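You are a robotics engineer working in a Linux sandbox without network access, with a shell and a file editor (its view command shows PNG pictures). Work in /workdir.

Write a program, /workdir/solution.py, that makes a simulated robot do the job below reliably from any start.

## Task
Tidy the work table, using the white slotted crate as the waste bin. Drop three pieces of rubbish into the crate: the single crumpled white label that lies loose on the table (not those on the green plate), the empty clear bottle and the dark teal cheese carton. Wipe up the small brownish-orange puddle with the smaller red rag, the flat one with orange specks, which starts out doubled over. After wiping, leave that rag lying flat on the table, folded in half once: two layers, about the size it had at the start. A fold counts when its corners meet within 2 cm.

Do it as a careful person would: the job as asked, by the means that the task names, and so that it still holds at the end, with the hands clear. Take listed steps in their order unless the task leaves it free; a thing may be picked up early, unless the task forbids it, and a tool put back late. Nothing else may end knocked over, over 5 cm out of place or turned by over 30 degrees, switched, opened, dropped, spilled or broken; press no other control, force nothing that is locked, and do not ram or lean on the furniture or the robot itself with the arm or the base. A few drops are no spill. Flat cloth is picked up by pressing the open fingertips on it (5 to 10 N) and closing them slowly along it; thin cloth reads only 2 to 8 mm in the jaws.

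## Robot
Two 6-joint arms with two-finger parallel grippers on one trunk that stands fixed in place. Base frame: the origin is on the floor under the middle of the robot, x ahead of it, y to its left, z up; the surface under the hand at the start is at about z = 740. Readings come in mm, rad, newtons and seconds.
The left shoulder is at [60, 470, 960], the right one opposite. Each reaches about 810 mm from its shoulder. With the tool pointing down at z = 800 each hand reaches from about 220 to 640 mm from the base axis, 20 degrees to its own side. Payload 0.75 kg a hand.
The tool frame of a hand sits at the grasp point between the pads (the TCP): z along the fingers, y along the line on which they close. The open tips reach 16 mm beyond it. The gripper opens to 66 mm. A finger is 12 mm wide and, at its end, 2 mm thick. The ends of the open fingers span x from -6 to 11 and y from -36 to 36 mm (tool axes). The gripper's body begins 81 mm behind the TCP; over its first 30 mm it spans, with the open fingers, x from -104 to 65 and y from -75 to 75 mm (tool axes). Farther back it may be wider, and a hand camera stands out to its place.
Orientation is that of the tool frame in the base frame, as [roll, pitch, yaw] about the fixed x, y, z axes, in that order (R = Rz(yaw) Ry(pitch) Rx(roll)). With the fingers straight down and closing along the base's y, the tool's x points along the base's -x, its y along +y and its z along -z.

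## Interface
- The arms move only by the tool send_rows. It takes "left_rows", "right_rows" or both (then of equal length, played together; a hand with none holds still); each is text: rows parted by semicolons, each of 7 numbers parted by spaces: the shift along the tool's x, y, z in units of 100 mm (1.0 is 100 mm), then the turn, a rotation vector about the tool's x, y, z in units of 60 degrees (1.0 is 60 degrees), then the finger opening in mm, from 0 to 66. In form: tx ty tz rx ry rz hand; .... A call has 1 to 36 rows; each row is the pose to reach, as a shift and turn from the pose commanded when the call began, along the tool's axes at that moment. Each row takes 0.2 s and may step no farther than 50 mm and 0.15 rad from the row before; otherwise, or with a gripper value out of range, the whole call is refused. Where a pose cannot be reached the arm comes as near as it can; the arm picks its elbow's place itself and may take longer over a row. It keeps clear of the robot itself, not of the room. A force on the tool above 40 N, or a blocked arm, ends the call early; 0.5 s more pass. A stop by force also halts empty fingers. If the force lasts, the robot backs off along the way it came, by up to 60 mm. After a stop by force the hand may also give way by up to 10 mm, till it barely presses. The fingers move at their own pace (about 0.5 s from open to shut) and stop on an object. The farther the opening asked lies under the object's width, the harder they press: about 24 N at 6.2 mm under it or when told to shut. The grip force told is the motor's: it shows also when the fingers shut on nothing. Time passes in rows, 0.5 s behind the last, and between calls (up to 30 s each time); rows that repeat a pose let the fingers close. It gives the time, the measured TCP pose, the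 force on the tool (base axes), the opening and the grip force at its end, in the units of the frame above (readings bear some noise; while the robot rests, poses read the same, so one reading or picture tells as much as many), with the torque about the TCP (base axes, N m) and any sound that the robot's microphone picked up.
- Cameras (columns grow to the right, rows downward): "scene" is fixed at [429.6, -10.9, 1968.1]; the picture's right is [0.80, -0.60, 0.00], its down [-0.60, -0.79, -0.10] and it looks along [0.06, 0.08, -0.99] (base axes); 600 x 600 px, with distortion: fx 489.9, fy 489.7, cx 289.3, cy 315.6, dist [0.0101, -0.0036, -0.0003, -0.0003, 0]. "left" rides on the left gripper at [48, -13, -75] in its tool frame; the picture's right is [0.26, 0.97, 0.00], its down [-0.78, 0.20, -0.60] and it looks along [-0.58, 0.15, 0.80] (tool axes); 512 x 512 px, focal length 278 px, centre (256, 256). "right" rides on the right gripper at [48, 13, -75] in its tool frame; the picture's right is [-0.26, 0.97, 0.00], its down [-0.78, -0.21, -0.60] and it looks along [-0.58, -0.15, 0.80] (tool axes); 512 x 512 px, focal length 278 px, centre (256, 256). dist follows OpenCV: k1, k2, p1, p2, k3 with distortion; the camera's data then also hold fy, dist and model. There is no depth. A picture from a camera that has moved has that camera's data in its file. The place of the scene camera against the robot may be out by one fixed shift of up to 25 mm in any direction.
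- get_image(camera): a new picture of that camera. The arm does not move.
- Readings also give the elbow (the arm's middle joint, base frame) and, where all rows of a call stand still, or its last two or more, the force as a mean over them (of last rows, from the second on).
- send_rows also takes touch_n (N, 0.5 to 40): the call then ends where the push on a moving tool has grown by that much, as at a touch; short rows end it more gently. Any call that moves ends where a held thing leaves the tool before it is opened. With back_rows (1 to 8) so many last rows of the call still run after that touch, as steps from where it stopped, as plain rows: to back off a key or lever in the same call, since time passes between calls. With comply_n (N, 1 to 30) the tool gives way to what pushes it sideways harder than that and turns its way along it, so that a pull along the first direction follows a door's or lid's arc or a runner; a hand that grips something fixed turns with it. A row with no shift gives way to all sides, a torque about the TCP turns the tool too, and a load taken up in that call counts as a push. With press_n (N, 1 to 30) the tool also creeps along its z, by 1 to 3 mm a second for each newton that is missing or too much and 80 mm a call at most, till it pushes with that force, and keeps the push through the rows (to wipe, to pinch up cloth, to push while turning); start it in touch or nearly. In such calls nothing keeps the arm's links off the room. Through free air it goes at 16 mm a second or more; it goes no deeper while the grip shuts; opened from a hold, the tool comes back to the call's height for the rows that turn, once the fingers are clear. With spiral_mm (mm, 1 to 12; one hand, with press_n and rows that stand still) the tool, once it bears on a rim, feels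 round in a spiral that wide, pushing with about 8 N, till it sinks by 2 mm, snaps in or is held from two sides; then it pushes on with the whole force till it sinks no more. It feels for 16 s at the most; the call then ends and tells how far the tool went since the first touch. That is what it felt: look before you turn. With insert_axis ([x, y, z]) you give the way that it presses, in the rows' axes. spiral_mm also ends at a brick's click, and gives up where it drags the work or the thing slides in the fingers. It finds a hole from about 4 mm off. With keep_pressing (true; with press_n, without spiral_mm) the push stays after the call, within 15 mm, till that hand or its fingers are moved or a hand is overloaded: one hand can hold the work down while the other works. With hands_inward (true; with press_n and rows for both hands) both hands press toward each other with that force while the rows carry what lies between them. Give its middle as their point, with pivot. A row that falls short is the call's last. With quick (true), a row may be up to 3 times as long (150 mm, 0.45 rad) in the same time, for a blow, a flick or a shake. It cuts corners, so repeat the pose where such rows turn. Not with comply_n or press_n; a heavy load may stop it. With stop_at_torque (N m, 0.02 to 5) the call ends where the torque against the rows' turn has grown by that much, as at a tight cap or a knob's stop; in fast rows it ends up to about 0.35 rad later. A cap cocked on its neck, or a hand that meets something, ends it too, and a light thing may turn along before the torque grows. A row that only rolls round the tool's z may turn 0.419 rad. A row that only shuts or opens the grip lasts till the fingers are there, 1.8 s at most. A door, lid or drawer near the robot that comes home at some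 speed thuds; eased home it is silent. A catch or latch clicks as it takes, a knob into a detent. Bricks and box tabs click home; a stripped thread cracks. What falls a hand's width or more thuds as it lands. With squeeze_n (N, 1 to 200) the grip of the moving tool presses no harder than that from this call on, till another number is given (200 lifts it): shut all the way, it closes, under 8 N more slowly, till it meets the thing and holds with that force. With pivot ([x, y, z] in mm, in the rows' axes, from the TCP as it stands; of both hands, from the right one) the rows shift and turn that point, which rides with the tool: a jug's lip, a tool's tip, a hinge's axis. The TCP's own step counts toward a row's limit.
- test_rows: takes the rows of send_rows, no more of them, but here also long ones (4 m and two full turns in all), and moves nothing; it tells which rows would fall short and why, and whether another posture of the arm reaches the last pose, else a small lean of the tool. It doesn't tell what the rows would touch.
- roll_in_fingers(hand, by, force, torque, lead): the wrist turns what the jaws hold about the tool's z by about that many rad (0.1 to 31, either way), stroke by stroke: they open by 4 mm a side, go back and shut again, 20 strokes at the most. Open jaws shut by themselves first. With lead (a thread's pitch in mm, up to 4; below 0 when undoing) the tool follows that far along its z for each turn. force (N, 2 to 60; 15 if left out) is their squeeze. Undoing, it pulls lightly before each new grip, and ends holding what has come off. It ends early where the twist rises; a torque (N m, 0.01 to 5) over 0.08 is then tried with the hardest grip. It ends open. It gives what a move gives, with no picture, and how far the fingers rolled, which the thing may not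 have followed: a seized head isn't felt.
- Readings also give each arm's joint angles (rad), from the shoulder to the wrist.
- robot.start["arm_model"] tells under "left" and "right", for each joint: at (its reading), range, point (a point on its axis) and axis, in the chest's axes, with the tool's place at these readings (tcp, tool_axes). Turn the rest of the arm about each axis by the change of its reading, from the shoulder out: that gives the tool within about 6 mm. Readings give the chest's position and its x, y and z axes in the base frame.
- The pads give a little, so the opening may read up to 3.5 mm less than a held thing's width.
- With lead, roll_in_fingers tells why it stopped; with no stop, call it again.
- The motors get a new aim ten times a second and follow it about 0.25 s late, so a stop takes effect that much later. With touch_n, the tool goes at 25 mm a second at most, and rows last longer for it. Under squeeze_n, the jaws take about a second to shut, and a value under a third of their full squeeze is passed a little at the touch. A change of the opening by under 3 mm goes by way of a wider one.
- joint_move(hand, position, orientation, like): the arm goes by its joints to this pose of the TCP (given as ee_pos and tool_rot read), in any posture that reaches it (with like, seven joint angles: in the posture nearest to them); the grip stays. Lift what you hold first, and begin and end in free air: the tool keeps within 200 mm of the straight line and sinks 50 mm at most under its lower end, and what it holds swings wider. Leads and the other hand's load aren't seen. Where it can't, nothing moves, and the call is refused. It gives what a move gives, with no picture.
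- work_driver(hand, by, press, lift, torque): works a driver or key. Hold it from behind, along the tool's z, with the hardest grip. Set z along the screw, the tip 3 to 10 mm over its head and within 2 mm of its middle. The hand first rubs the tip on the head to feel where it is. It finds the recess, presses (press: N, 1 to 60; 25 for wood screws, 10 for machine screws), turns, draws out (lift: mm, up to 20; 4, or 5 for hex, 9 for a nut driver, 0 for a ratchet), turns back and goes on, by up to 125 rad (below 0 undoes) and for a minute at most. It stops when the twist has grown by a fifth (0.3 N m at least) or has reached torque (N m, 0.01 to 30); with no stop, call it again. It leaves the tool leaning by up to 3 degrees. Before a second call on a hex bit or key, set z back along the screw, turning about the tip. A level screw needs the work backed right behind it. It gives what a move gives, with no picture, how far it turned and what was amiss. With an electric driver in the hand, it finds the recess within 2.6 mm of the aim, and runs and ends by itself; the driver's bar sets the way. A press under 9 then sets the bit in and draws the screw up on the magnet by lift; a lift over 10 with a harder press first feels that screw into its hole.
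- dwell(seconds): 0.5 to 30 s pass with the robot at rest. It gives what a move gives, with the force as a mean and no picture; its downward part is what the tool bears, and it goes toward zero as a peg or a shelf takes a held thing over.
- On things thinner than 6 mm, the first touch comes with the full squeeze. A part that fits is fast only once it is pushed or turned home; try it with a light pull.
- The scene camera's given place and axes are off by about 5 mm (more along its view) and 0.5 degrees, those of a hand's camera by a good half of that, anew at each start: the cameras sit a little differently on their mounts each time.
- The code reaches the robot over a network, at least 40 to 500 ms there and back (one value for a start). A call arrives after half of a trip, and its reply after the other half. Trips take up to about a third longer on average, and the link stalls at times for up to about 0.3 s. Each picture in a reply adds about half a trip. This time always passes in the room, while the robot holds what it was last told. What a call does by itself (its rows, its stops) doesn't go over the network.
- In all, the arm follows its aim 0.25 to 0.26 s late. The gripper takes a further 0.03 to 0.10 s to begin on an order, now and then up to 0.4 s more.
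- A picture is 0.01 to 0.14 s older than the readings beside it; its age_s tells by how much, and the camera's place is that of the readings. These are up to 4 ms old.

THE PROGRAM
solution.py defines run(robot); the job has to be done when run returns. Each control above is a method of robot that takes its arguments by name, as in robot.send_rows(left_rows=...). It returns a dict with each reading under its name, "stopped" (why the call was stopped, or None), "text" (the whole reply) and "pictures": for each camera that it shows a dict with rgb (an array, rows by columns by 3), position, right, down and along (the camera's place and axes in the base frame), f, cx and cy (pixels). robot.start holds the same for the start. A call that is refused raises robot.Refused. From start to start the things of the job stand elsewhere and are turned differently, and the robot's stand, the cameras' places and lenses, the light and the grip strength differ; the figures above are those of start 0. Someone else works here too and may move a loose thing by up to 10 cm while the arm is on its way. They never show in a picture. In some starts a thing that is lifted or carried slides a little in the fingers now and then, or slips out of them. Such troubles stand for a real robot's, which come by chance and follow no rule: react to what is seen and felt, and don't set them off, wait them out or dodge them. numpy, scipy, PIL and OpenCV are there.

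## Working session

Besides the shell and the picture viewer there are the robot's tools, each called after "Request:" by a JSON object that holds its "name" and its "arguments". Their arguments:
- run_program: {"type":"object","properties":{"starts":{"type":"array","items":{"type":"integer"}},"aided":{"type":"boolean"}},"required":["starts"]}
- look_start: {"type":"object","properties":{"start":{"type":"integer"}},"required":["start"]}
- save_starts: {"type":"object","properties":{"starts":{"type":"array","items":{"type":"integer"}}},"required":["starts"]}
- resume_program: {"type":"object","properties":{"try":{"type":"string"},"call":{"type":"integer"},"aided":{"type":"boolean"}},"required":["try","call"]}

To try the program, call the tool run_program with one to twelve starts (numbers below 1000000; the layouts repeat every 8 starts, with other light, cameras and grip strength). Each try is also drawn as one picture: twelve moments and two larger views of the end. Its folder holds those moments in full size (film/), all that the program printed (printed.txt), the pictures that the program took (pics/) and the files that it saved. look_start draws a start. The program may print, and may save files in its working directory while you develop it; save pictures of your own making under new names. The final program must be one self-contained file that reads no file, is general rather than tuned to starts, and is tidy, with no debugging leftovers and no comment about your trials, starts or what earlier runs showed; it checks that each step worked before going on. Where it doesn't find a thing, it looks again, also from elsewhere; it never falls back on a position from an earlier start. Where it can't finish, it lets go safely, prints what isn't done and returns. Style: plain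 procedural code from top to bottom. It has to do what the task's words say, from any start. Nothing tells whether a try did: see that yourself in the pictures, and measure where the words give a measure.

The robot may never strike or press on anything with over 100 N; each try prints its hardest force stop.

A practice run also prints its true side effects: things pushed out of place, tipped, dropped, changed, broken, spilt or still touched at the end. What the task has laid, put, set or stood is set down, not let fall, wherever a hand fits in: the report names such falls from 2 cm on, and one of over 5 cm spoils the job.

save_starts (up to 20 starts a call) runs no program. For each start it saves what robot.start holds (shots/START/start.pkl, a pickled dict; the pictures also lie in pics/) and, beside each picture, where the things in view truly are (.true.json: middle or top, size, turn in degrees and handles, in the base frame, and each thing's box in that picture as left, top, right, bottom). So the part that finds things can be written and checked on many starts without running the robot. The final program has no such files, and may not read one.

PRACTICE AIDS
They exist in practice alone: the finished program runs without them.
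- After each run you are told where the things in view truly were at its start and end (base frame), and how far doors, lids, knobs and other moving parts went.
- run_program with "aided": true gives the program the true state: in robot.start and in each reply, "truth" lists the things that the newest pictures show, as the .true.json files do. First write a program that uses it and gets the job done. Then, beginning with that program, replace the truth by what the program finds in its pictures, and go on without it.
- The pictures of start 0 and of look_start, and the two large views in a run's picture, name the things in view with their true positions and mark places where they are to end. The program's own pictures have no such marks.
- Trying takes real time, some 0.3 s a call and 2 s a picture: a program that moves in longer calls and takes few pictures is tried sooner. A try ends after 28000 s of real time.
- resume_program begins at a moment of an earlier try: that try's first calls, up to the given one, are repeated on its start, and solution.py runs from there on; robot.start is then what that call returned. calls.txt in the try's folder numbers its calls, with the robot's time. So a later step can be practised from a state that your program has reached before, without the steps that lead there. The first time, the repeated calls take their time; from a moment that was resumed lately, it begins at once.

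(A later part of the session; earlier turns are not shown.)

View /workdir/v/a.png

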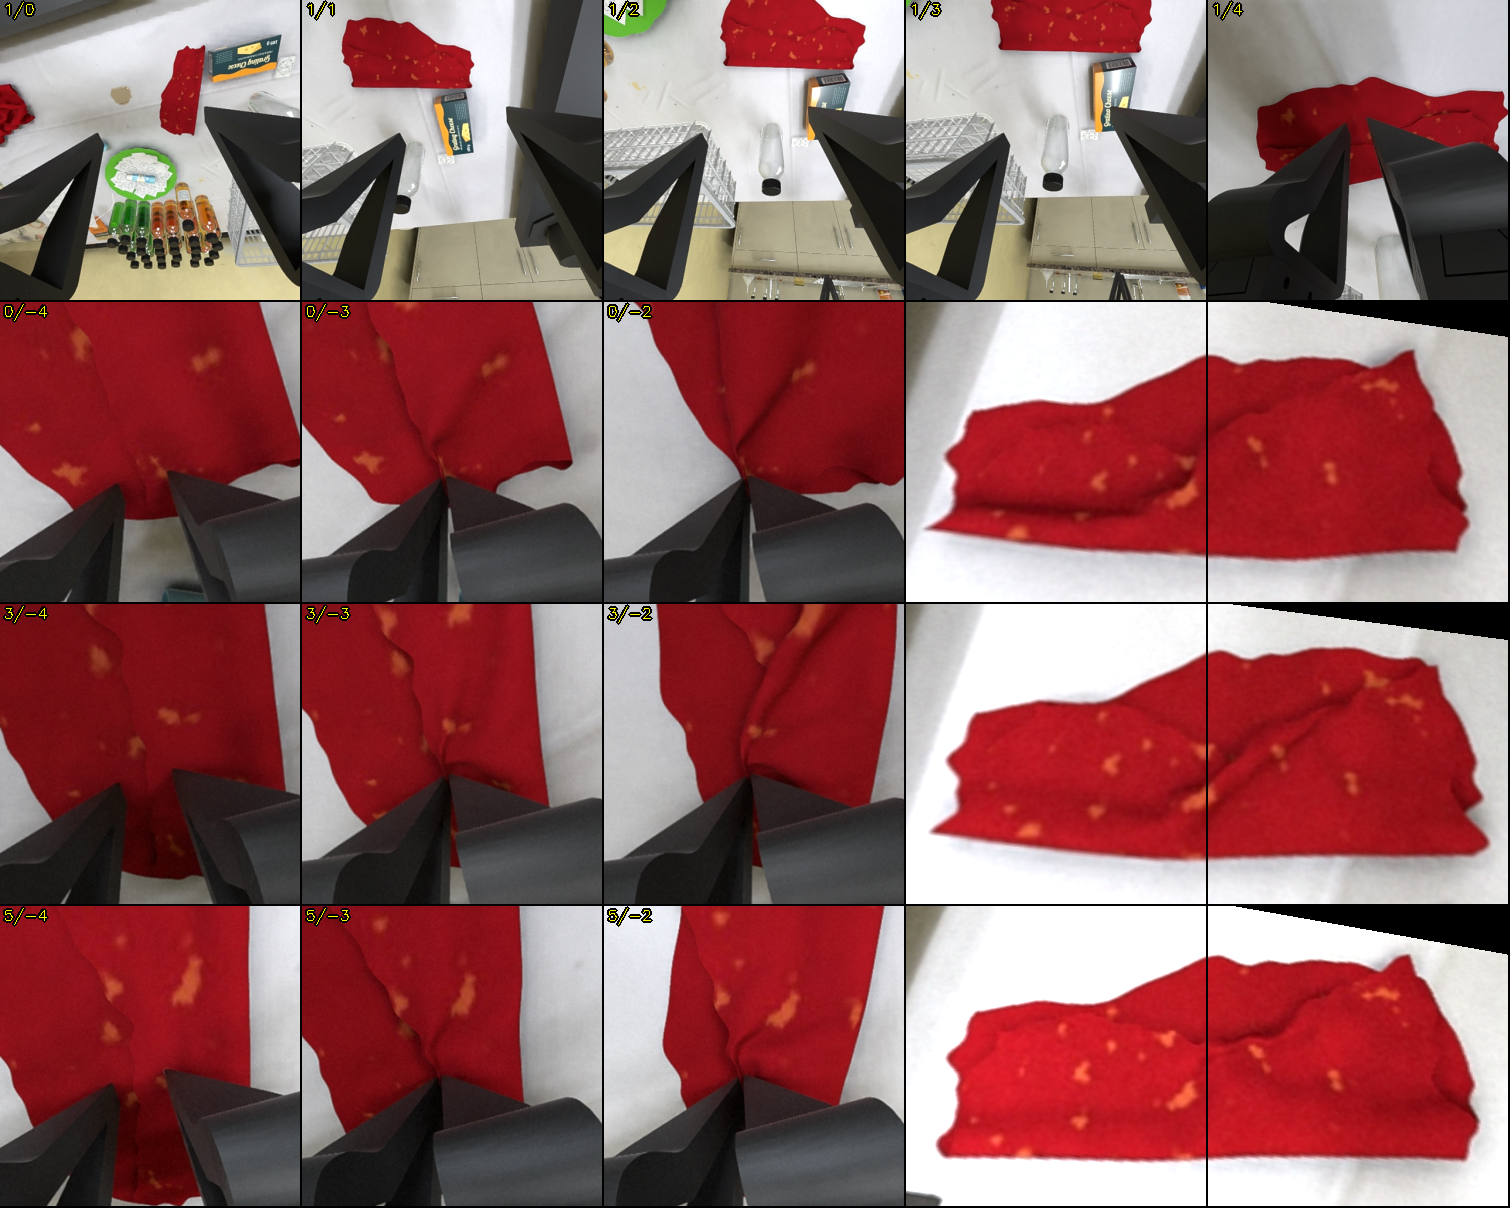

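```bash
cd /workdir; ls; cat p_motion.py
```

```text
ba.pkl
ba.py
ba2.pkl
ba2.py
cal.py
dbg.py
info.py
kin.py
last.sh
mont.py
off.py
p_motion.py
p_vision.py
pics
pnp.py
runs
shots
solution.py
start0
t1.py
t2.py
t3.py
t4.py
t5.py
t6.py
t7.py
t8.py
v
vis.py
x.py
xlib.py
"""Tidy the work table: bin the rubbish, wipe up the puddle, leave the rag folded.

Lengths are in mm and angles in degrees, in the robot's base frame. A pose is a 4 x 4 matrix.
"""
import cv2
import numpy as np
from scipy.optimize import least_squares
from scipy.spatial.transform import Rotation

TABLE = 740.0
TIP = 16.0                      # the fingertips lie this far beyond the TCP
OPEN = 66.0
UPPER_ARM, FOREARM, HAND = 305.8, 300.0, 200.0
JOINT_LOW = np.radians([-170, -85, 12, -100, 14, -170])
JOINT_HIGH = np.radians([170, 80.5, 162, 100, 124, 170])
DOWN = np.array([0.0, 0.0, -1.0])

STATE = {}                      # the robot, its last reply, and what is known of each arm


class Trouble(Exception):
    """A step cannot be done."""


# ---------------------------------------------------------------- geometry

def heading(angle):
    return np.array([np.cos(np.radians(angle)), np.sin(np.radians(angle))])


def bearing(vector):
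    return np.degrees(np.arctan2(vector[1], vector[0]))


def wrap(angle, period=360):
    return (angle + period / 2) % period - period / 2


def length(vector):
    return float(np.linalg.norm(vector))


def turning(vector):
    return Rotation.from_rotvec(vector, degrees=True).as_matrix()


def make_pose(point, axes):
    pose = np.eye(4)
    pose[:3, :3], pose[:3, 3] = axes, point
    return pose


def pose_at(xy, z, yaw, lean=(0, 0)):
    """Fingers down, hand camera looking along `yaw`; the fingers then lean along the vector `lean`."""
    axes = turning([lean[1], -lean[0], 0]) @ turning([0, 0, yaw]) @ np.diag([-1.0, 1.0, -1.0])
    return make_pose([xy[0], xy[1], z], axes)


def shifted(pose, xy=(0, 0), z=0):
    return make_pose(pose[:3, 3] + [xy[0], xy[1], z], pose[:3, :3])


def joints(hand, pose):
    """Waist, upper arm, elbow and wrist angles for a pose, or None where the arm cannot take it."""
    axes = STATE[hand]['twist'].T @ pose[:3, :3]
    x, y, z = pose[:3, 3] - HAND * axes[:, 2] - STATE[hand]['shoulder']
    cosine = (x * x + y * y + z * z - UPPER_ARM ** 2 - FOREARM ** 2) / (2 * UPPER_ARM * FOREARM)
    bend = np.arccos(np.clip(cosine, -1, 1))
    upper = np.arctan2(np.hypot(x, y), z) - np.arctan2(FOREARM * np.sin(bend), UPPER_ARM + FOREARM * cosine)
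    waist = np.arctan2(y, x)
    wrist = Rotation.from_euler('ZY', [waist, upper + bend]).inv() * Rotation.from_matrix(axes)
    angles = np.r_[waist, upper, bend, wrist.as_euler('ZYZ')]
    return angles if np.all((angles > JOINT_LOW) & (angles < JOINT_HIGH)) else None


def pose_of_joints(hand, angles):
    waist, upper, bend = angles[:3]
    forearm = Rotation.from_euler('ZY', [waist, upper + bend])
    tool = forearm * Rotation.from_euler('ZYZ', angles[3:])
    point = (Rotation.from_euler('ZY', [waist, upper]).apply([0, 0, UPPER_ARM])
             + forearm.apply([0, 0, FOREARM]) + tool.apply([0, 0, HAND]))
    return make_pose(STATE[hand]['shoulder'] + point, STATE[hand]['twist'] @ tool.as_matrix())


def outward(hand, xy):
    return bearing(np.asarray(xy) - STATE[hand]['shoulder'][:2])


def within_reach(hand, xy, z, yaw, spare=14):
    """The pose at this place with the least outward lean that leaves some reach to spare."""
    out = heading(outward(hand, xy))
    for lean in range(0, 56, 2):
        pose = pose_at(xy, z, yaw, lean * out)
        if all(joints(hand, shifted(pose, spare * k * out, -spare * abs(k))) is not None for k in (0, 1)):
            return pose
    return None


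# ---------------------------------------------------------------- motion

def begin(robot):
    STATE.update(robot=robot, reply=robot.start, white={})
    for hand in ('left', 'right'):
        shoulder = np.add(robot.start['chest position'], robot.start['arm_model'][hand]['point'][1])
        STATE[hand] = {'shoulder': shoulder, 'twist': np.eye(3), 'mount': np.zeros(3), 'lag': np.zeros(3),
                       'grip': width(hand)}
        STATE[hand]['aim'] = measured(hand)


def measured(hand):
    axes = Rotation.from_euler('xyz', STATE['reply'][hand + '_tool_rot']).as_matrix()
    return make_pose(STATE['reply'][hand + '_ee_pos'], STATE[hand]['twist'] @ axes)


def place(hand):
    return np.array(STATE['reply'][hand + '_ee_pos'])


def width(hand):
    return STATE['reply'][hand + '_grip_width']


def aim(hand):
    return STATE[hand]['aim']


def play(hand, poses, grip=None, hold=0, **options):
    """Send the hand through the poses while the fingers go to `grip`. True if nothing stopped it."""
    arm = STATE[hand]
    grips = np.linspace(arm['grip'], arm['grip'] if grip is None else grip, len(poses) + 1)[1:]
    steps = list(zip(poses, grips)) + [(poses[-1], grips[-1])] * hold
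    sunk = 0.0
    for first in range(0, len(steps), 24):
        batch = [(shifted(pose, z=sunk), opening) for pose, opening in steps[first:first + 24]]
        axes = arm['twist'].T @ arm['aim'][:3, :3]
        rows = [np.r_[axes.T @ (pose - arm['aim'])[:3, 3] / 100,
                      Rotation.from_matrix(arm['aim'][:3, :3].T @ pose[:3, :3]).as_rotvec(degrees=True) / 60,
                      np.clip(opening, 0, OPEN)] for pose, opening in batch]
        if 'press_n' in options:
            options['insert_axis'] = (axes.T @ DOWN).tolist()
        text = ';'.join(' '.join(f'{value:.5f}' for value in row) for row in rows)
        reply = STATE['reply'] = STATE['robot'].send_rows(**{hand + '_rows': text}, **options)
        arm['aim'], arm['grip'] = batch[-1]
        if reply['stopped'] or 'out of reach' in reply['text']:
            arm['aim'] = measured(hand)
            return False
        if 'press_n' in options:
            creep = place(hand)[2] - 16 - arm['aim'][2, 3]      # pressing leaves the aim under the hand
            arm['aim'], sunk = shifted(arm['aim'], z=creep), sunk + creep
    return True


def slide(hand, goal, grip=None, step=30, rows=1, **options):
    """Move in a straight line, at most `step` mm a row."""
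    start = aim(hand)
    shift = (goal - start)[:3, 3]
    turn = Rotation.from_matrix(goal[:3, :3] @ start[:3, :3].T).as_rotvec(degrees=True)
    count = int(np.ceil(max(rows, length(shift) / step, length(turn) / 7)))
    poses = [make_pose(start[:3, 3] + share * shift, turning(share * turn) @ start[:3, :3])
             for share in np.arange(1, count + 1) / count]
    return play(hand, poses, grip, **options)


def nudge(hand, xy=(0, 0), z=0, **options):
    return slide(hand, shifted(aim(hand), xy, z), **options)


def swing(hand, goal, grip=None, step=40):
    """Move through free air by the joints, no lower than the straight line."""
    first, last = joints(hand, aim(hand)), joints(hand, goal)
    if first is None or last is None:
        return slide(hand, goal, grip, step)
    for count in range(1, 200):
        poses = [aim(hand)]
        for share in np.arange(1, count + 1) / count:
            pose = pose_of_joints(hand, first + share * (last - first))
            poses.append(shifted(pose, z=max(0, aim(hand)[2, 3] * (1 - share) + goal[2, 3] * share - pose[2, 3])))
        if all(length((b - a)[:3, 3]) < step and length((b - a)[:3, :3]) < 0.19 for a, b in zip(poses, poses[1:])):
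            break
    return play(hand, poses[1:], grip)


def settle(hand, point, across=1.5, upright=4):
    """The soft joints trail their aim: move the aim until the readings show the point."""
    for _ in range(5):
        miss = point - place(hand)
        if abs(miss[2]) < upright:
            miss[2] = 0
            if length(miss) < across:
                return True
        if not nudge(hand, miss[:2], miss[2]):
            break
    return length(point - place(hand)) < 3 * upright


def press(hand, force):
    """Creep straight down until the fingertips bear with this force."""
    for turn in range(5):
        height = place(hand)[2]
        nudge(hand, rows=8, press_n=force)
        if turn and abs(place(hand)[2] - height) < 0.7:
            break


def rise(hand, height, **options):
    """Let off the sideways lag of the joints, then go straight up."""
    here = place(hand)
    slide(hand, make_pose([here[0], here[1], aim(hand)[2, 3]], aim(hand)[:3, :3]))
    return slide(hand, make_pose(here + [0, 0, height + 8], aim(hand)[:3, :3]), **options)


def tips_on(xy, z, yaw, lean=(0, 0)):
    """The pose that puts the middle of the fingertips at this place."""
    pose = pose_at(xy, z, yaw, lean)
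    return make_pose(pose[:3, 3] - TIP * pose[:3, 2], pose[:3, :3])


def come_down(hand, pose, clearance, within=1.5):
    """Arrive this far above the pose. Coming in along the same slope each time, the joints trail alike."""
    arm, out = STATE[hand], outward(hand, pose[:2, 3])
    run_in = -14 * heading(out) + 10 * heading(out + 90)
    for _ in range(4):
        goal = shifted(pose, arm['lag'][:2], clearance + arm['lag'][2])
        slide(hand, shifted(goal, run_in, 42))
        if not slide(hand, goal, step=15):
            return False
        miss = pose[:3, 3] + [0, 0, clearance] - place(hand)
        arm['lag'] = np.clip(arm['lag'] + miss, -16, 16)
        if length(miss[:2]) < within and abs(miss[2]) < 7:
            break
    return True
```

```bash
cd /workdir; cat p_vision.py; echo ------; cat dbg.py; echo ------; cat x.py; echo ------; cat off.py
```

```text
# ---------------------------------------------------------------- cameras

def look(camera):
    """Take a picture. Its colours are scaled so that the table's white is 1."""
    picture = STATE['robot'].get_image(camera=camera)['pictures'][camera]
    colours = np.float32(picture['rgb'])
    view = {'camera': camera, 'position': np.array(picture['position']),
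            'axes': np.array([picture['right'], picture['down'], picture['along']]),
            'lens': np.array([[picture['f'], 0, picture['cx'] - 0.5],
                              [0, picture.get('fy', picture['f']), picture['cy'] - 0.5], [0, 0, 1]]),
            'dist': np.array(picture.get('dist', np.zeros(5)), float), 'colours': colours}
    if camera != 'scene':
        view.update(tcp=place(camera), tool=STATE[camera]['twist'].T @ measured(camera)[:3, :3])
    if camera not in STATE['white']:
        samples = from_above(view, plot([430, 0], 230, 5)) if camera == 'scene' else colours[::4, ::4]
        samples = samples[np.isfinite(samples[..., 0])]
        darkest = samples.min(axis=1)
        STATE['white'][camera] = np.median(samples[darkest >= np.percentile(darkest, 70)], axis=0)
    view['colours'] = colours / STATE['white'][camera]
    return view


def stance(view):
    """Place and axes of the camera, put right by what has been learnt of its arm."""
    if view['camera'] == 'scene':
        return view['position'], view['axes']
    arm = STATE[view['camera']]
    lever = view['position'] - view['tcp'] + view['tool'] @ arm['mount']
    return view['tcp'] + arm['twist'] @ lever, view['axes'] @ arm['twist'].T


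def pixels(view, points):
    position, axes = stance(view)
    x, y, depth = np.moveaxis((points - position) @ axes.T, -1, 0)
    depth = np.where(depth > 10, depth, np.nan)
    x, y = x / depth, y / depth
    square = x * x + y * y
    scale = 1 + square * (view['dist'][0] + square * view['dist'][1])
    return np.stack([x * scale, y * scale], axis=-1) * np.diag(view['lens'])[:2] + view['lens'][:2, 2]


def plot(middle, half, step, angle=0):
    """A grid of places round `middle`. Its columns run along the heading `angle`."""
    half = np.broadcast_to(half, 2)
    along, across = np.meshgrid(np.arange(-half[0], half[0], step), np.arange(-half[1], half[1], step))
    return middle + along[..., None] * heading(angle) + across[..., None] * heading(angle + 90)


def from_above(view, grid, z=TABLE):
    """The colours that the view has at the grid's places at height z; NaN outside the picture."""
    points = np.dstack([grid, np.broadcast_to(z, grid.shape[:2])])
    where = np.nan_to_num(pixels(view, points), nan=-9).clip(-9, 9999).astype(np.float32)
    return cv2.remap(view['colours'], where, None, cv2.INTER_LINEAR, borderValue=(np.nan,) * 3)


def blur(image, sigma):
    return cv2.GaussianBlur(np.float32(image), (0, 0), sigma)


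def disc(radius):
    return cv2.getStructuringElement(cv2.MORPH_ELLIPSE, (2 * int(radius) + 1,) * 2)


def grown(mask, radius):
    """The mask grown by so many cells, or shrunk if the radius is negative."""
    return (cv2.dilate if radius > 0 else cv2.erode)(np.uint8(mask), disc(abs(radius))) > 0


def patches(mask, grid):
    """The mask's connected parts with their holes filled, largest first."""
    cell = length(grid[0, 1] - grid[0, 0]) ** 2
    found = []
    for contour in cv2.findContours(np.uint8(mask), cv2.RETR_EXTERNAL, cv2.CHAIN_APPROX_NONE)[0]:
        if len(contour) > 8:
            inside = cv2.drawContours(np.zeros(mask.shape, np.uint8), [contour], 0, 1, -1) > 0
            outline = np.float32(grid[contour[:, 0, 1], contour[:, 0, 0]])
            _, sides, angle = cv2.minAreaRect(outline)
            found.append({'mask': inside, 'outline': outline, 'area': inside.sum() * cell,
                          'middle': grid[inside].mean(axis=0), 'long': max(sides), 'short': min(sides),
                          'angle': angle if sides[0] > sides[1] else angle + 90})
    return sorted(found, key=lambda patch: -patch['area'])


def watch_pose(hand, xy, z, height, yaw):
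    """The pose that shows a place, clear of the fingers, from a camera that high above it."""
    return within_reach(hand, xy + (48 - 0.095 * height) * heading(yaw), z + height - 75, yaw)


def across_picture(hand, angle):
    """The yaw that lays a line of this heading across the hand camera's picture."""
    return angle + (105 if hand == 'right' else 75)


def find_fingertips(hand, views):
    """Learn how the camera sits on its mount from the corners of the open fingertips."""
    view, arm = views[-1], STATE[hand]
    finger = grown(grown(blur(np.max([v['colours'].max(axis=2) for v in views], axis=0), 0.8) < 0.6, -1), 1)
    rows, columns = np.nonzero(finger)
    dark = np.c_[columns, rows]
    tips = view['tcp'] + np.array([[6, -OPEN / 2, TIP], [6, OPEN / 2, TIP]]) @ (arm['twist'] @ view['tool']).T
    seen = []
    for expected, inward in zip(pixels(view, tips), (1, -1)):
        near = dark[np.linalg.norm(dark - expected, axis=1) < 36]
        if not 150 < len(near) < 2600:
            return False
        seen.append(near[np.argmax(near @ [0.7 * inward, -1])])

    def miss(mount):
        arm['mount'] = mount
        return np.r_[(pixels(view, tips) - seen).ravel(), 0.3 * mount]

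    fit = least_squares(miss, np.zeros(3))
    good = np.abs(fit.fun[:4]).max() < 4 and length(fit.x) < 13
    arm['mount'] = fit.x if good else np.zeros(3)
    return good


def level(hand, views, grid, z, shade):
    """Learn the hand's true tilt from two views of something flat: a tilt strains one against the other."""
    arm = STATE[hand]
    before = arm['twist']
    frame = complex(*(grid[0, 1] - grid[0, 0]))
    for _ in range(3):
        first, second = (np.nan_to_num(shade(from_above(view, grid, z))) for view in views)
        shift = cv2.phaseCorrelate(blur(first, 2), blur(second, 2))[0]
        warp = np.float32([[1, 0, shift[0]], [0, 1, shift[1]]])
        try:
            match, warp = cv2.findTransformECC(first, second, warp, cv2.MOTION_AFFINE, (3, 80, 1e-6), None, 5)
        except cv2.error:
            match = 0
            break
        one, other = (stance(view)[0] for view in views)
        strain = complex(warp[0, 0] - warp[1, 1], warp[0, 1] + warp[1, 0]) * frame / frame.conjugate()
        tilt = np.degrees(1) * strain * ((one[2] + other[2]) / 2 - np.mean(z)) / complex(*(other - one)[:2])
        arm['twist'] = turning([tilt.imag, -tilt.real, 0]) @ arm['twist']
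    if match < 0.85 or arm['twist'][2, 2] < np.cos(np.radians(9)):
        arm['twist'] = before
        return False
    arm['aim'] = make_pose(arm['aim'][:3, 3], arm['twist'] @ before.T @ arm['aim'][:3, :3])
    return True


# ---------------------------------------------------------------- rag and puddle

def redness(colours):
    return (colours[..., 0] - colours[..., 1:].max(axis=-1)) / (colours[..., 0] + 0.1)


def tan(colours):
    return (colours[..., 0] - colours[..., 2]) / (colours[..., 0] + 0.1)


def find_rag(view, middle, half):
    """The flat red rag: its outline, and the end and heading of its straight, folded edge."""
    grid = plot(middle, half, 1.5 if view['camera'] == 'scene' else 0.75)
    colours = from_above(view, grid, TABLE + 3)
    for patch in patches(grown(grown(redness(colours) > 0.4, -2), 2), grid):
        if 7000 < patch['area'] < 24000 and 150 < patch['long'] < 260 and patch['short'] < 125:
            outline = patch['outline']
            sides = []
            for angle in (patch['angle'], patch['angle'] + 180):
                depth = outline @ heading(angle - 90)
                sides.append((outline[depth < depth.min() + 6], angle))
            edge, angle = max(sides, key=lambda side: len(side[0]))
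            line = cv2.fitLine(edge, cv2.DIST_HUBER, 0, 0.01, 0.01).ravel()
            angle += wrap(bearing(line) - angle, 180)
            along, across = heading(angle), heading(angle - 90)
            origin = line[2:] + along * ((outline - line[2:]) @ along).min()
            return dict(patch, angle=angle, along=along, across=across, origin=origin)
    return None


def bare(colours):
    """Where the colours are those of the bare table, in light or in shade."""
    return (np.ptp(colours, axis=-1) < 0.1) & (colours.min(axis=-1) > 0.55)


def find_puddle(view, middle, half):
    """The largest small brownish patch that has bare table round it."""
    step = 1.5 if view['camera'] == 'scene' else 0.75
    grid = plot(middle, half, step)
    colours = blur(from_above(view, grid), 1)
    wet = (tan(colours) > 0.09) & (redness(colours) > -0.02) & (redness(colours) < 0.25) & (colours[..., 1] > 0.35)
    for patch in patches(grown(grown(grown(wet, 3 / step), -5 / step), 2 / step), grid):
        if 500 < patch['area'] < 4000 and patch['long'] < 90:
            ring = grown(patch['mask'], 14 / step) & ~grown(patch['mask'], 6 / step)
            if bare(colours)[ring].mean() > 0.6:
                return patch
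    return None


def flap_edge(view, rag):
    """The free edge of the upper layer, which shows as a thin dark line: rows of x, y along the fold."""
    half = rag['long'] / 2
    grid = plot(rag['origin'] + half * rag['along'] + 65 * rag['across'], [half + 8, 45], 0.5, rag['angle'])
    colours = from_above(view, grid, TABLE + 3)
    cloth = grown(redness(colours) > 0.2, -5)
    speck = grown(redness(blur(colours, 1)) < np.median(redness(colours)[cloth]) - 0.05, 2)
    weight = np.float32(cloth & ~speck)
    light = weight * np.log(np.nan_to_num(colours[..., 0]) + 0.02)
    wide, thin = (cv2.GaussianBlur(light, (0, 0), 3, sigmaY=sigma)
                  / (cv2.GaussianBlur(weight, (0, 0), 3, sigmaY=sigma) + 1e-3) for sigma in (6, 1.2))
    score = np.clip((wide - thin) * weight, -0.01, 0.03)
    steps = np.zeros(score.shape, int)
    total = score[:, 0]
    for column in range(1, score.shape[1]):
        options = np.stack([np.r_[-9, total[:-1]] - 0.003, total, np.r_[total[1:], -9] - 0.003])
        steps[:, column], total = options.argmax(axis=0) - 1, options.max(axis=0) + score[:, column]
    row, edge = int(total.argmax()), []
    for column in range(score.shape[1] - 1, -1, -1):
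        if cloth[row, column]:
            edge.append(grid[row, column])
        row += steps[row, column]
    return np.array(edge[::-1])


def drift(old, new, spot):
    """How far the rag round a spot lies in the new view from where the old one has it; None if unlike."""
    around = np.nan_to_num(redness(from_above(old, plot(spot, 95, 0.5), TABLE + 3))).clip(0, 1)
    colours = from_above(new, plot(spot, 60, 0.5), TABLE + 3)
    seen = grown(grown((redness(colours) > 0.35) | (colours.min(axis=2) > 0.5), 3), -9)
    if seen.sum() < 5000:
        return None
    patch = np.nan_to_num(redness(colours)).clip(0, 1)
    cost = cv2.matchTemplate(blur(around, 1.5), blur(patch, 1.5), cv2.TM_SQDIFF, mask=np.float32(seen)) / seen.sum()
    least, _, where, _ = cv2.minMaxLoc(cost)
    return 35 - 0.5 * np.array(where) if least < 0.012 else None
------

import pickle
np.set_printoptions(suppress=True,precision=1,linewidth=200)
LOG=[]; TR={}
KEYS= {0: [429.6, -10.9, 1968.1], 1: [706.4, -199.6, 1883.9], 2: [788.0, 40.8, 1895.3], 3: [678.6, -132.3, 1934.5], 4: [872.2, -74.8, 1847.6], 5: [740.2, 478.4, 1941.4], 6: [759.2, 31.4, 1984.7], 7: [779.5, 361.3, 1975.8], 8: [733.1, 329.8, 1955.0], 9: [677.0, -138.9, 1908.4], 10: [757.8, -147.8, 1867.1], 11: [878.8, 174.1, 1924.8], 12: [612.5, 366.6, 1905.9], 13: [897.9, 390.3, 1915.5], 14: [923.6, 164.0, 1953.9], 15: [512.0, -174.4, 2315.3]}
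def which(robot):
    p=robot.start['pictures']['scene']['position']
    return min(KEYS,key=lambda i:np.linalg.norm(p-KEYS[i]))
class Spy:
    def __init__(s,r): s.r=r; s.start=r.start; s.Refused=r.Refused; s.note(r.start,'start',{})
    def note(s,r,n,k):
        TR.update({t['name']:t for t in r.get('truth',[])}); LOG.append(dict(r,call=n,args=k,aims={h:STATE[h]['aim'].copy() for h in('left','right') if h in STATE and 'aim' in STATE[h]}))
        if r.get('stopped') or 'out of reach' in r.get('text',''): print('  !',len(LOG)-1,[x[:60] for x in r if 'stopped ' in x or 'reach' in x],str(r.get('stopped'))[:70])
    def __getattr__(s,n):
        def f(**k):
            r=getattr(s.r,n)(**k); s.note(r,n,k); return r
        return f
def pic(c): return STATE['robot'].get_image(camera=c)['pictures'][c]
def say(tag,name='crumpled label'):
    t=TR.get(name)
    if t is None: print(tag,'unseen'); return
    C=np.array(t['own_corners']); print(tag,*np.array(t['centre']).astype(int),'sides',*np.linalg.norm(C-np.roll(C,1,0),axis=1).astype(int),'top',int(t['top_z']),'open',t['lies_open'],'g',width('left'),width('right'))
def xy(name): return np.array(TR[name]['centre'][:2])
def run(robot):
    try:
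        begin(Spy(robot)); test(which(robot) if robot.start['pictures'].get('scene') else -1)
    finally: pickle.dump(LOG,open('log.pkl','wb'))
def corners(): return np.array(TR['small rag']['own_corners'])
def frame():
    C=corners(); A=np.array([[9.7,55.2],[187.7,89.9]]); t=bearing(C[3,:2]-C[0,:2])+bearing(A[1]-A[0]); u=heading(t); n=heading(t-90)
    o=(C[0,:2]+C[3,:2])/2-A.mean(0)@np.array([u,n]); return o,u,n,t
def rag(tag,F=None):
    t=TR['small rag']; C=corners(); o,u,n,a=F or frame(); Q=np.c_[(C[:,:2]-o)@u,(C[:,:2]-o)@n,C[:,2]-740]; p=place('right')
    print(tag,*[','.join(map(str,c)) for c in Q.round().astype(int)],'gaps',*np.linalg.norm(C[[0,3]]-C[[1,2]],axis=1).round().astype(int),'top',int(t['top_z']),t['lies_open'],'tcp',int((p[:2]-o)@u),int((p[:2]-o)@n),int(p[2]),'g',width('right'),'' if F else 'o %d %d a %d'%(*o,a))
------
def shut(h,n,rows=8):
    for i in range(3):
        if nudge(h,grip=0,rows=rows,hold=3,press_n=n): break
        STATE[h]['grip']=width(h); press(h,n)
def to(h,point,turn=0,step=4,upright=3):
    slide(h,make_pose(aim(h)[:3,3]+point-place(h),turning([0,0,turn])@aim(h)[:3,:3]),step=step); settle(h,point,across=2,upright=upright)
def tw(h): return Rotation.from_matrix(STATE[h]['twist']).as_rotvec(degrees=True)
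def at(r,a,b): return r['origin']+a*r['along']+b*r['across']
def see(h,r,d=0):
    c=at(r,107,48); swing(h,watch_pose(h,c+d*r['along'],TABLE,300,across_picture(h,r['angle'])),66); v=look(h); return v,find_rag(v,c,200)
def gp(tag):
    o,u,n,a=frame(); C=corners(); t=TR['small rag']; f=lambda d:'%d,%d,%d'%(round(d[:2]@U),round(d[:2]@N),d[2])
    print(tag,'near',f(C[1]-C[0]),'far',f(C[2]-C[3]),'gaps',*np.linalg.norm(C[[0,3]]-C[[1,2]],axis=1).round().astype(int),'top',int(t['top_z']),'c0',f(C[0]-C0[0]),'c3',f(C[3]-C0[3]),'z',int(place('right')[2]),'g',width('right'))
def land(h,v,p,P,grip,n,tol):
    swing(h,shifted(P,z=65),grip); come_down(h,P,24,4); dr=drift(v,look(h),p)
    for i in range(3):
        Q=shifted(P,dr if i==0 else cor); come_down(h,Q,18); press(h,n); d=drift(v,look(h),p); err=P[:2,3]+d-place(h)[:2]
        print('land',dr,d,'err',err,'z',place(h)[2])
        if length(err)<tol: break
        cor=(Q-P)[:2,3]+err; rise(h,25,step=10)
def tug(h,v,r,u0,A,B,tilt,pulls,L):
    e=flap_edge(v,r); s=(e-r['origin'])@r['along']; k=np.abs(s-u0)<8; p=e[k].mean(0); ang=bearing(e[k][-1]-e[k][0]); ang=r['angle']+np.clip(wrap(ang-r['angle']),-20,20); d=heading(ang-90)
    land(h,v,p,tips_on(p+(B-A)/2*d,TABLE,ang,tilt*d),A+B,3,3.5); shut(h,3); gp('pinch'); q=place(h)
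    rise(h,L-8,step=5); settle(h,q+[0,0,L],across=3,upright=3); gp('lift'); pic(h)
    for a,b in pulls:
        pull=a*r['along']+b*r['across']; to(h,q+np.r_[pull,L]); gp('%d,%d'%(a,b))
    pic(h); nudge(h,grip=A+B,rows=5); rise(h,40,step=10); gp('free')
def test(k):
    global U,N,C0
    h='right'; swing('left',pose_at([310,540],1000,15)); swing(h,pose_at([310,-540],1000,-15)); S=look('scene')
    r=find_rag(S,[400,50],[250,300])
    a,r1=see(h,r,-55); b,r=see(h,r,55); find_fingertips(h,[a,b]); r=find_rag(b,at(r,107,48),200)
    g=plot(at(r,107,45),[135,68],.5,r['angle']); z=TABLE+3.5-.015*((g-r['origin'])@r['across'])
    print(level(h,[a,b],g,z,lambda c:redness(c).clip(.25,1)-.25),tw(h),STATE[h]['mount'])
    v,r=see(h,r); p=at(r,111,74); land(h,v,p,tips_on(p,TABLE,r['angle']+90),{0:30,3:30,1:12,5:12}[k],4,6)
    nudge(h,200*r['across']-25*r['along'],step=10,press_n=4); rag('wiped'); rise(h,30,step=10); r['origin']=at(r,-25,200)
    v,r=see(h,r); rag('seen'); o,U,N,_=frame(); C0=corners()
    u0,pulls={0:(182,[(0,15),(0,28),(-8,30),(-8,36)]),3:(150,[(0,12),(0,24),(-8,24),(-14,26)]),5:(125,[(-6,10),(-12,20),(-16,22)]),1:(110,[(-7,8),(-14,16),(-18,18)])}[k]
    tug(h,v,r,u0,11,10,2,pulls,9); see(h,r); gp('end')
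------
# offline harness: exec the program parts, replay logged pictures
import pickle,glob,sys,json,numpy as np,cv2
src=''.join(open(f).read() for f in ['p_motion.py','p_vision.py']+[f for f in ['p_things.py','p_job.py'] if glob.glob(f)])
exec(src)
np.set_printoptions(suppress=True,precision=1,linewidth=200)
class Fake:
    def __init__(s,start): s.start=start; s.now=start
    def get_image(s,camera): return s.now
def views(run,cam=None):
    "yield (index, view, truth) of a logged run; the reading is the last before the picture"
    L=pickle.load(open(run+'/log.pkl','rb')); f=Fake(L[0]); begin(f); T={}
    for i,r in enumerate(L):
        T.update({t['name']:t for t in r.get('truth',[])})
        if 'left_ee_pos' in r: STATE['reply']=r
        for c in r.get('pictures',{}):
            if cam in (None,c): f.now=r; yield i,look(c),dict(T)
def shot(s):
    d=pickle.load(open(f'shots/{s}/start.pkl','rb')); begin(Fake(d))
    T={t['name']:t for c in ('scene','left','right') for t in json.load(open(f'shots/{s}/pics/000_{c}.true.json'))['things']}
    return {c:look(c) for c in ('scene','left','right')},T
def img(c,g=215): 
    c=np.nan_to_num(c); c=np.dstack([c]*3) if c.ndim==2 else c
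    return np.ascontiguousarray(np.clip(c*g,0,255).astype(np.uint8)[...,::-1])
def sheet(ims,cols,f='v/a.png',scale=1):
    h=max(i.shape[0] for i in ims); w=max(i.shape[1] for i in ims)
    ims=[cv2.copyMakeBorder(i,0,h-i.shape[0]+2,0,w-i.shape[1]+2,0) for i in ims]
    while len(ims)%cols: ims.append(np.zeros_like(ims[0]))
    o=np.vstack([np.hstack(ims[i:i+cols]) for i in range(0,len(ims),cols)])
    cv2.imwrite(f,cv2.resize(o,None,fx=scale,fy=scale,interpolation=cv2.INTER_AREA) if scale!=1 else o)
def tag(im,t): cv2.putText(im,str(t),(3,14),0,.5,(0,0,0),3); cv2.putText(im,str(t),(3,14),0,.5,(0,255,255),1); return im
def cell(grid,p): 
    a=np.array([grid[0,1]-grid[0,0],grid[1,0]-grid[0,0]]).T
    return (np.linalg.solve(a,(np.asarray(p,float).reshape(-1,2)-grid[0,0]).T).T).round().astype(np.int32)
```

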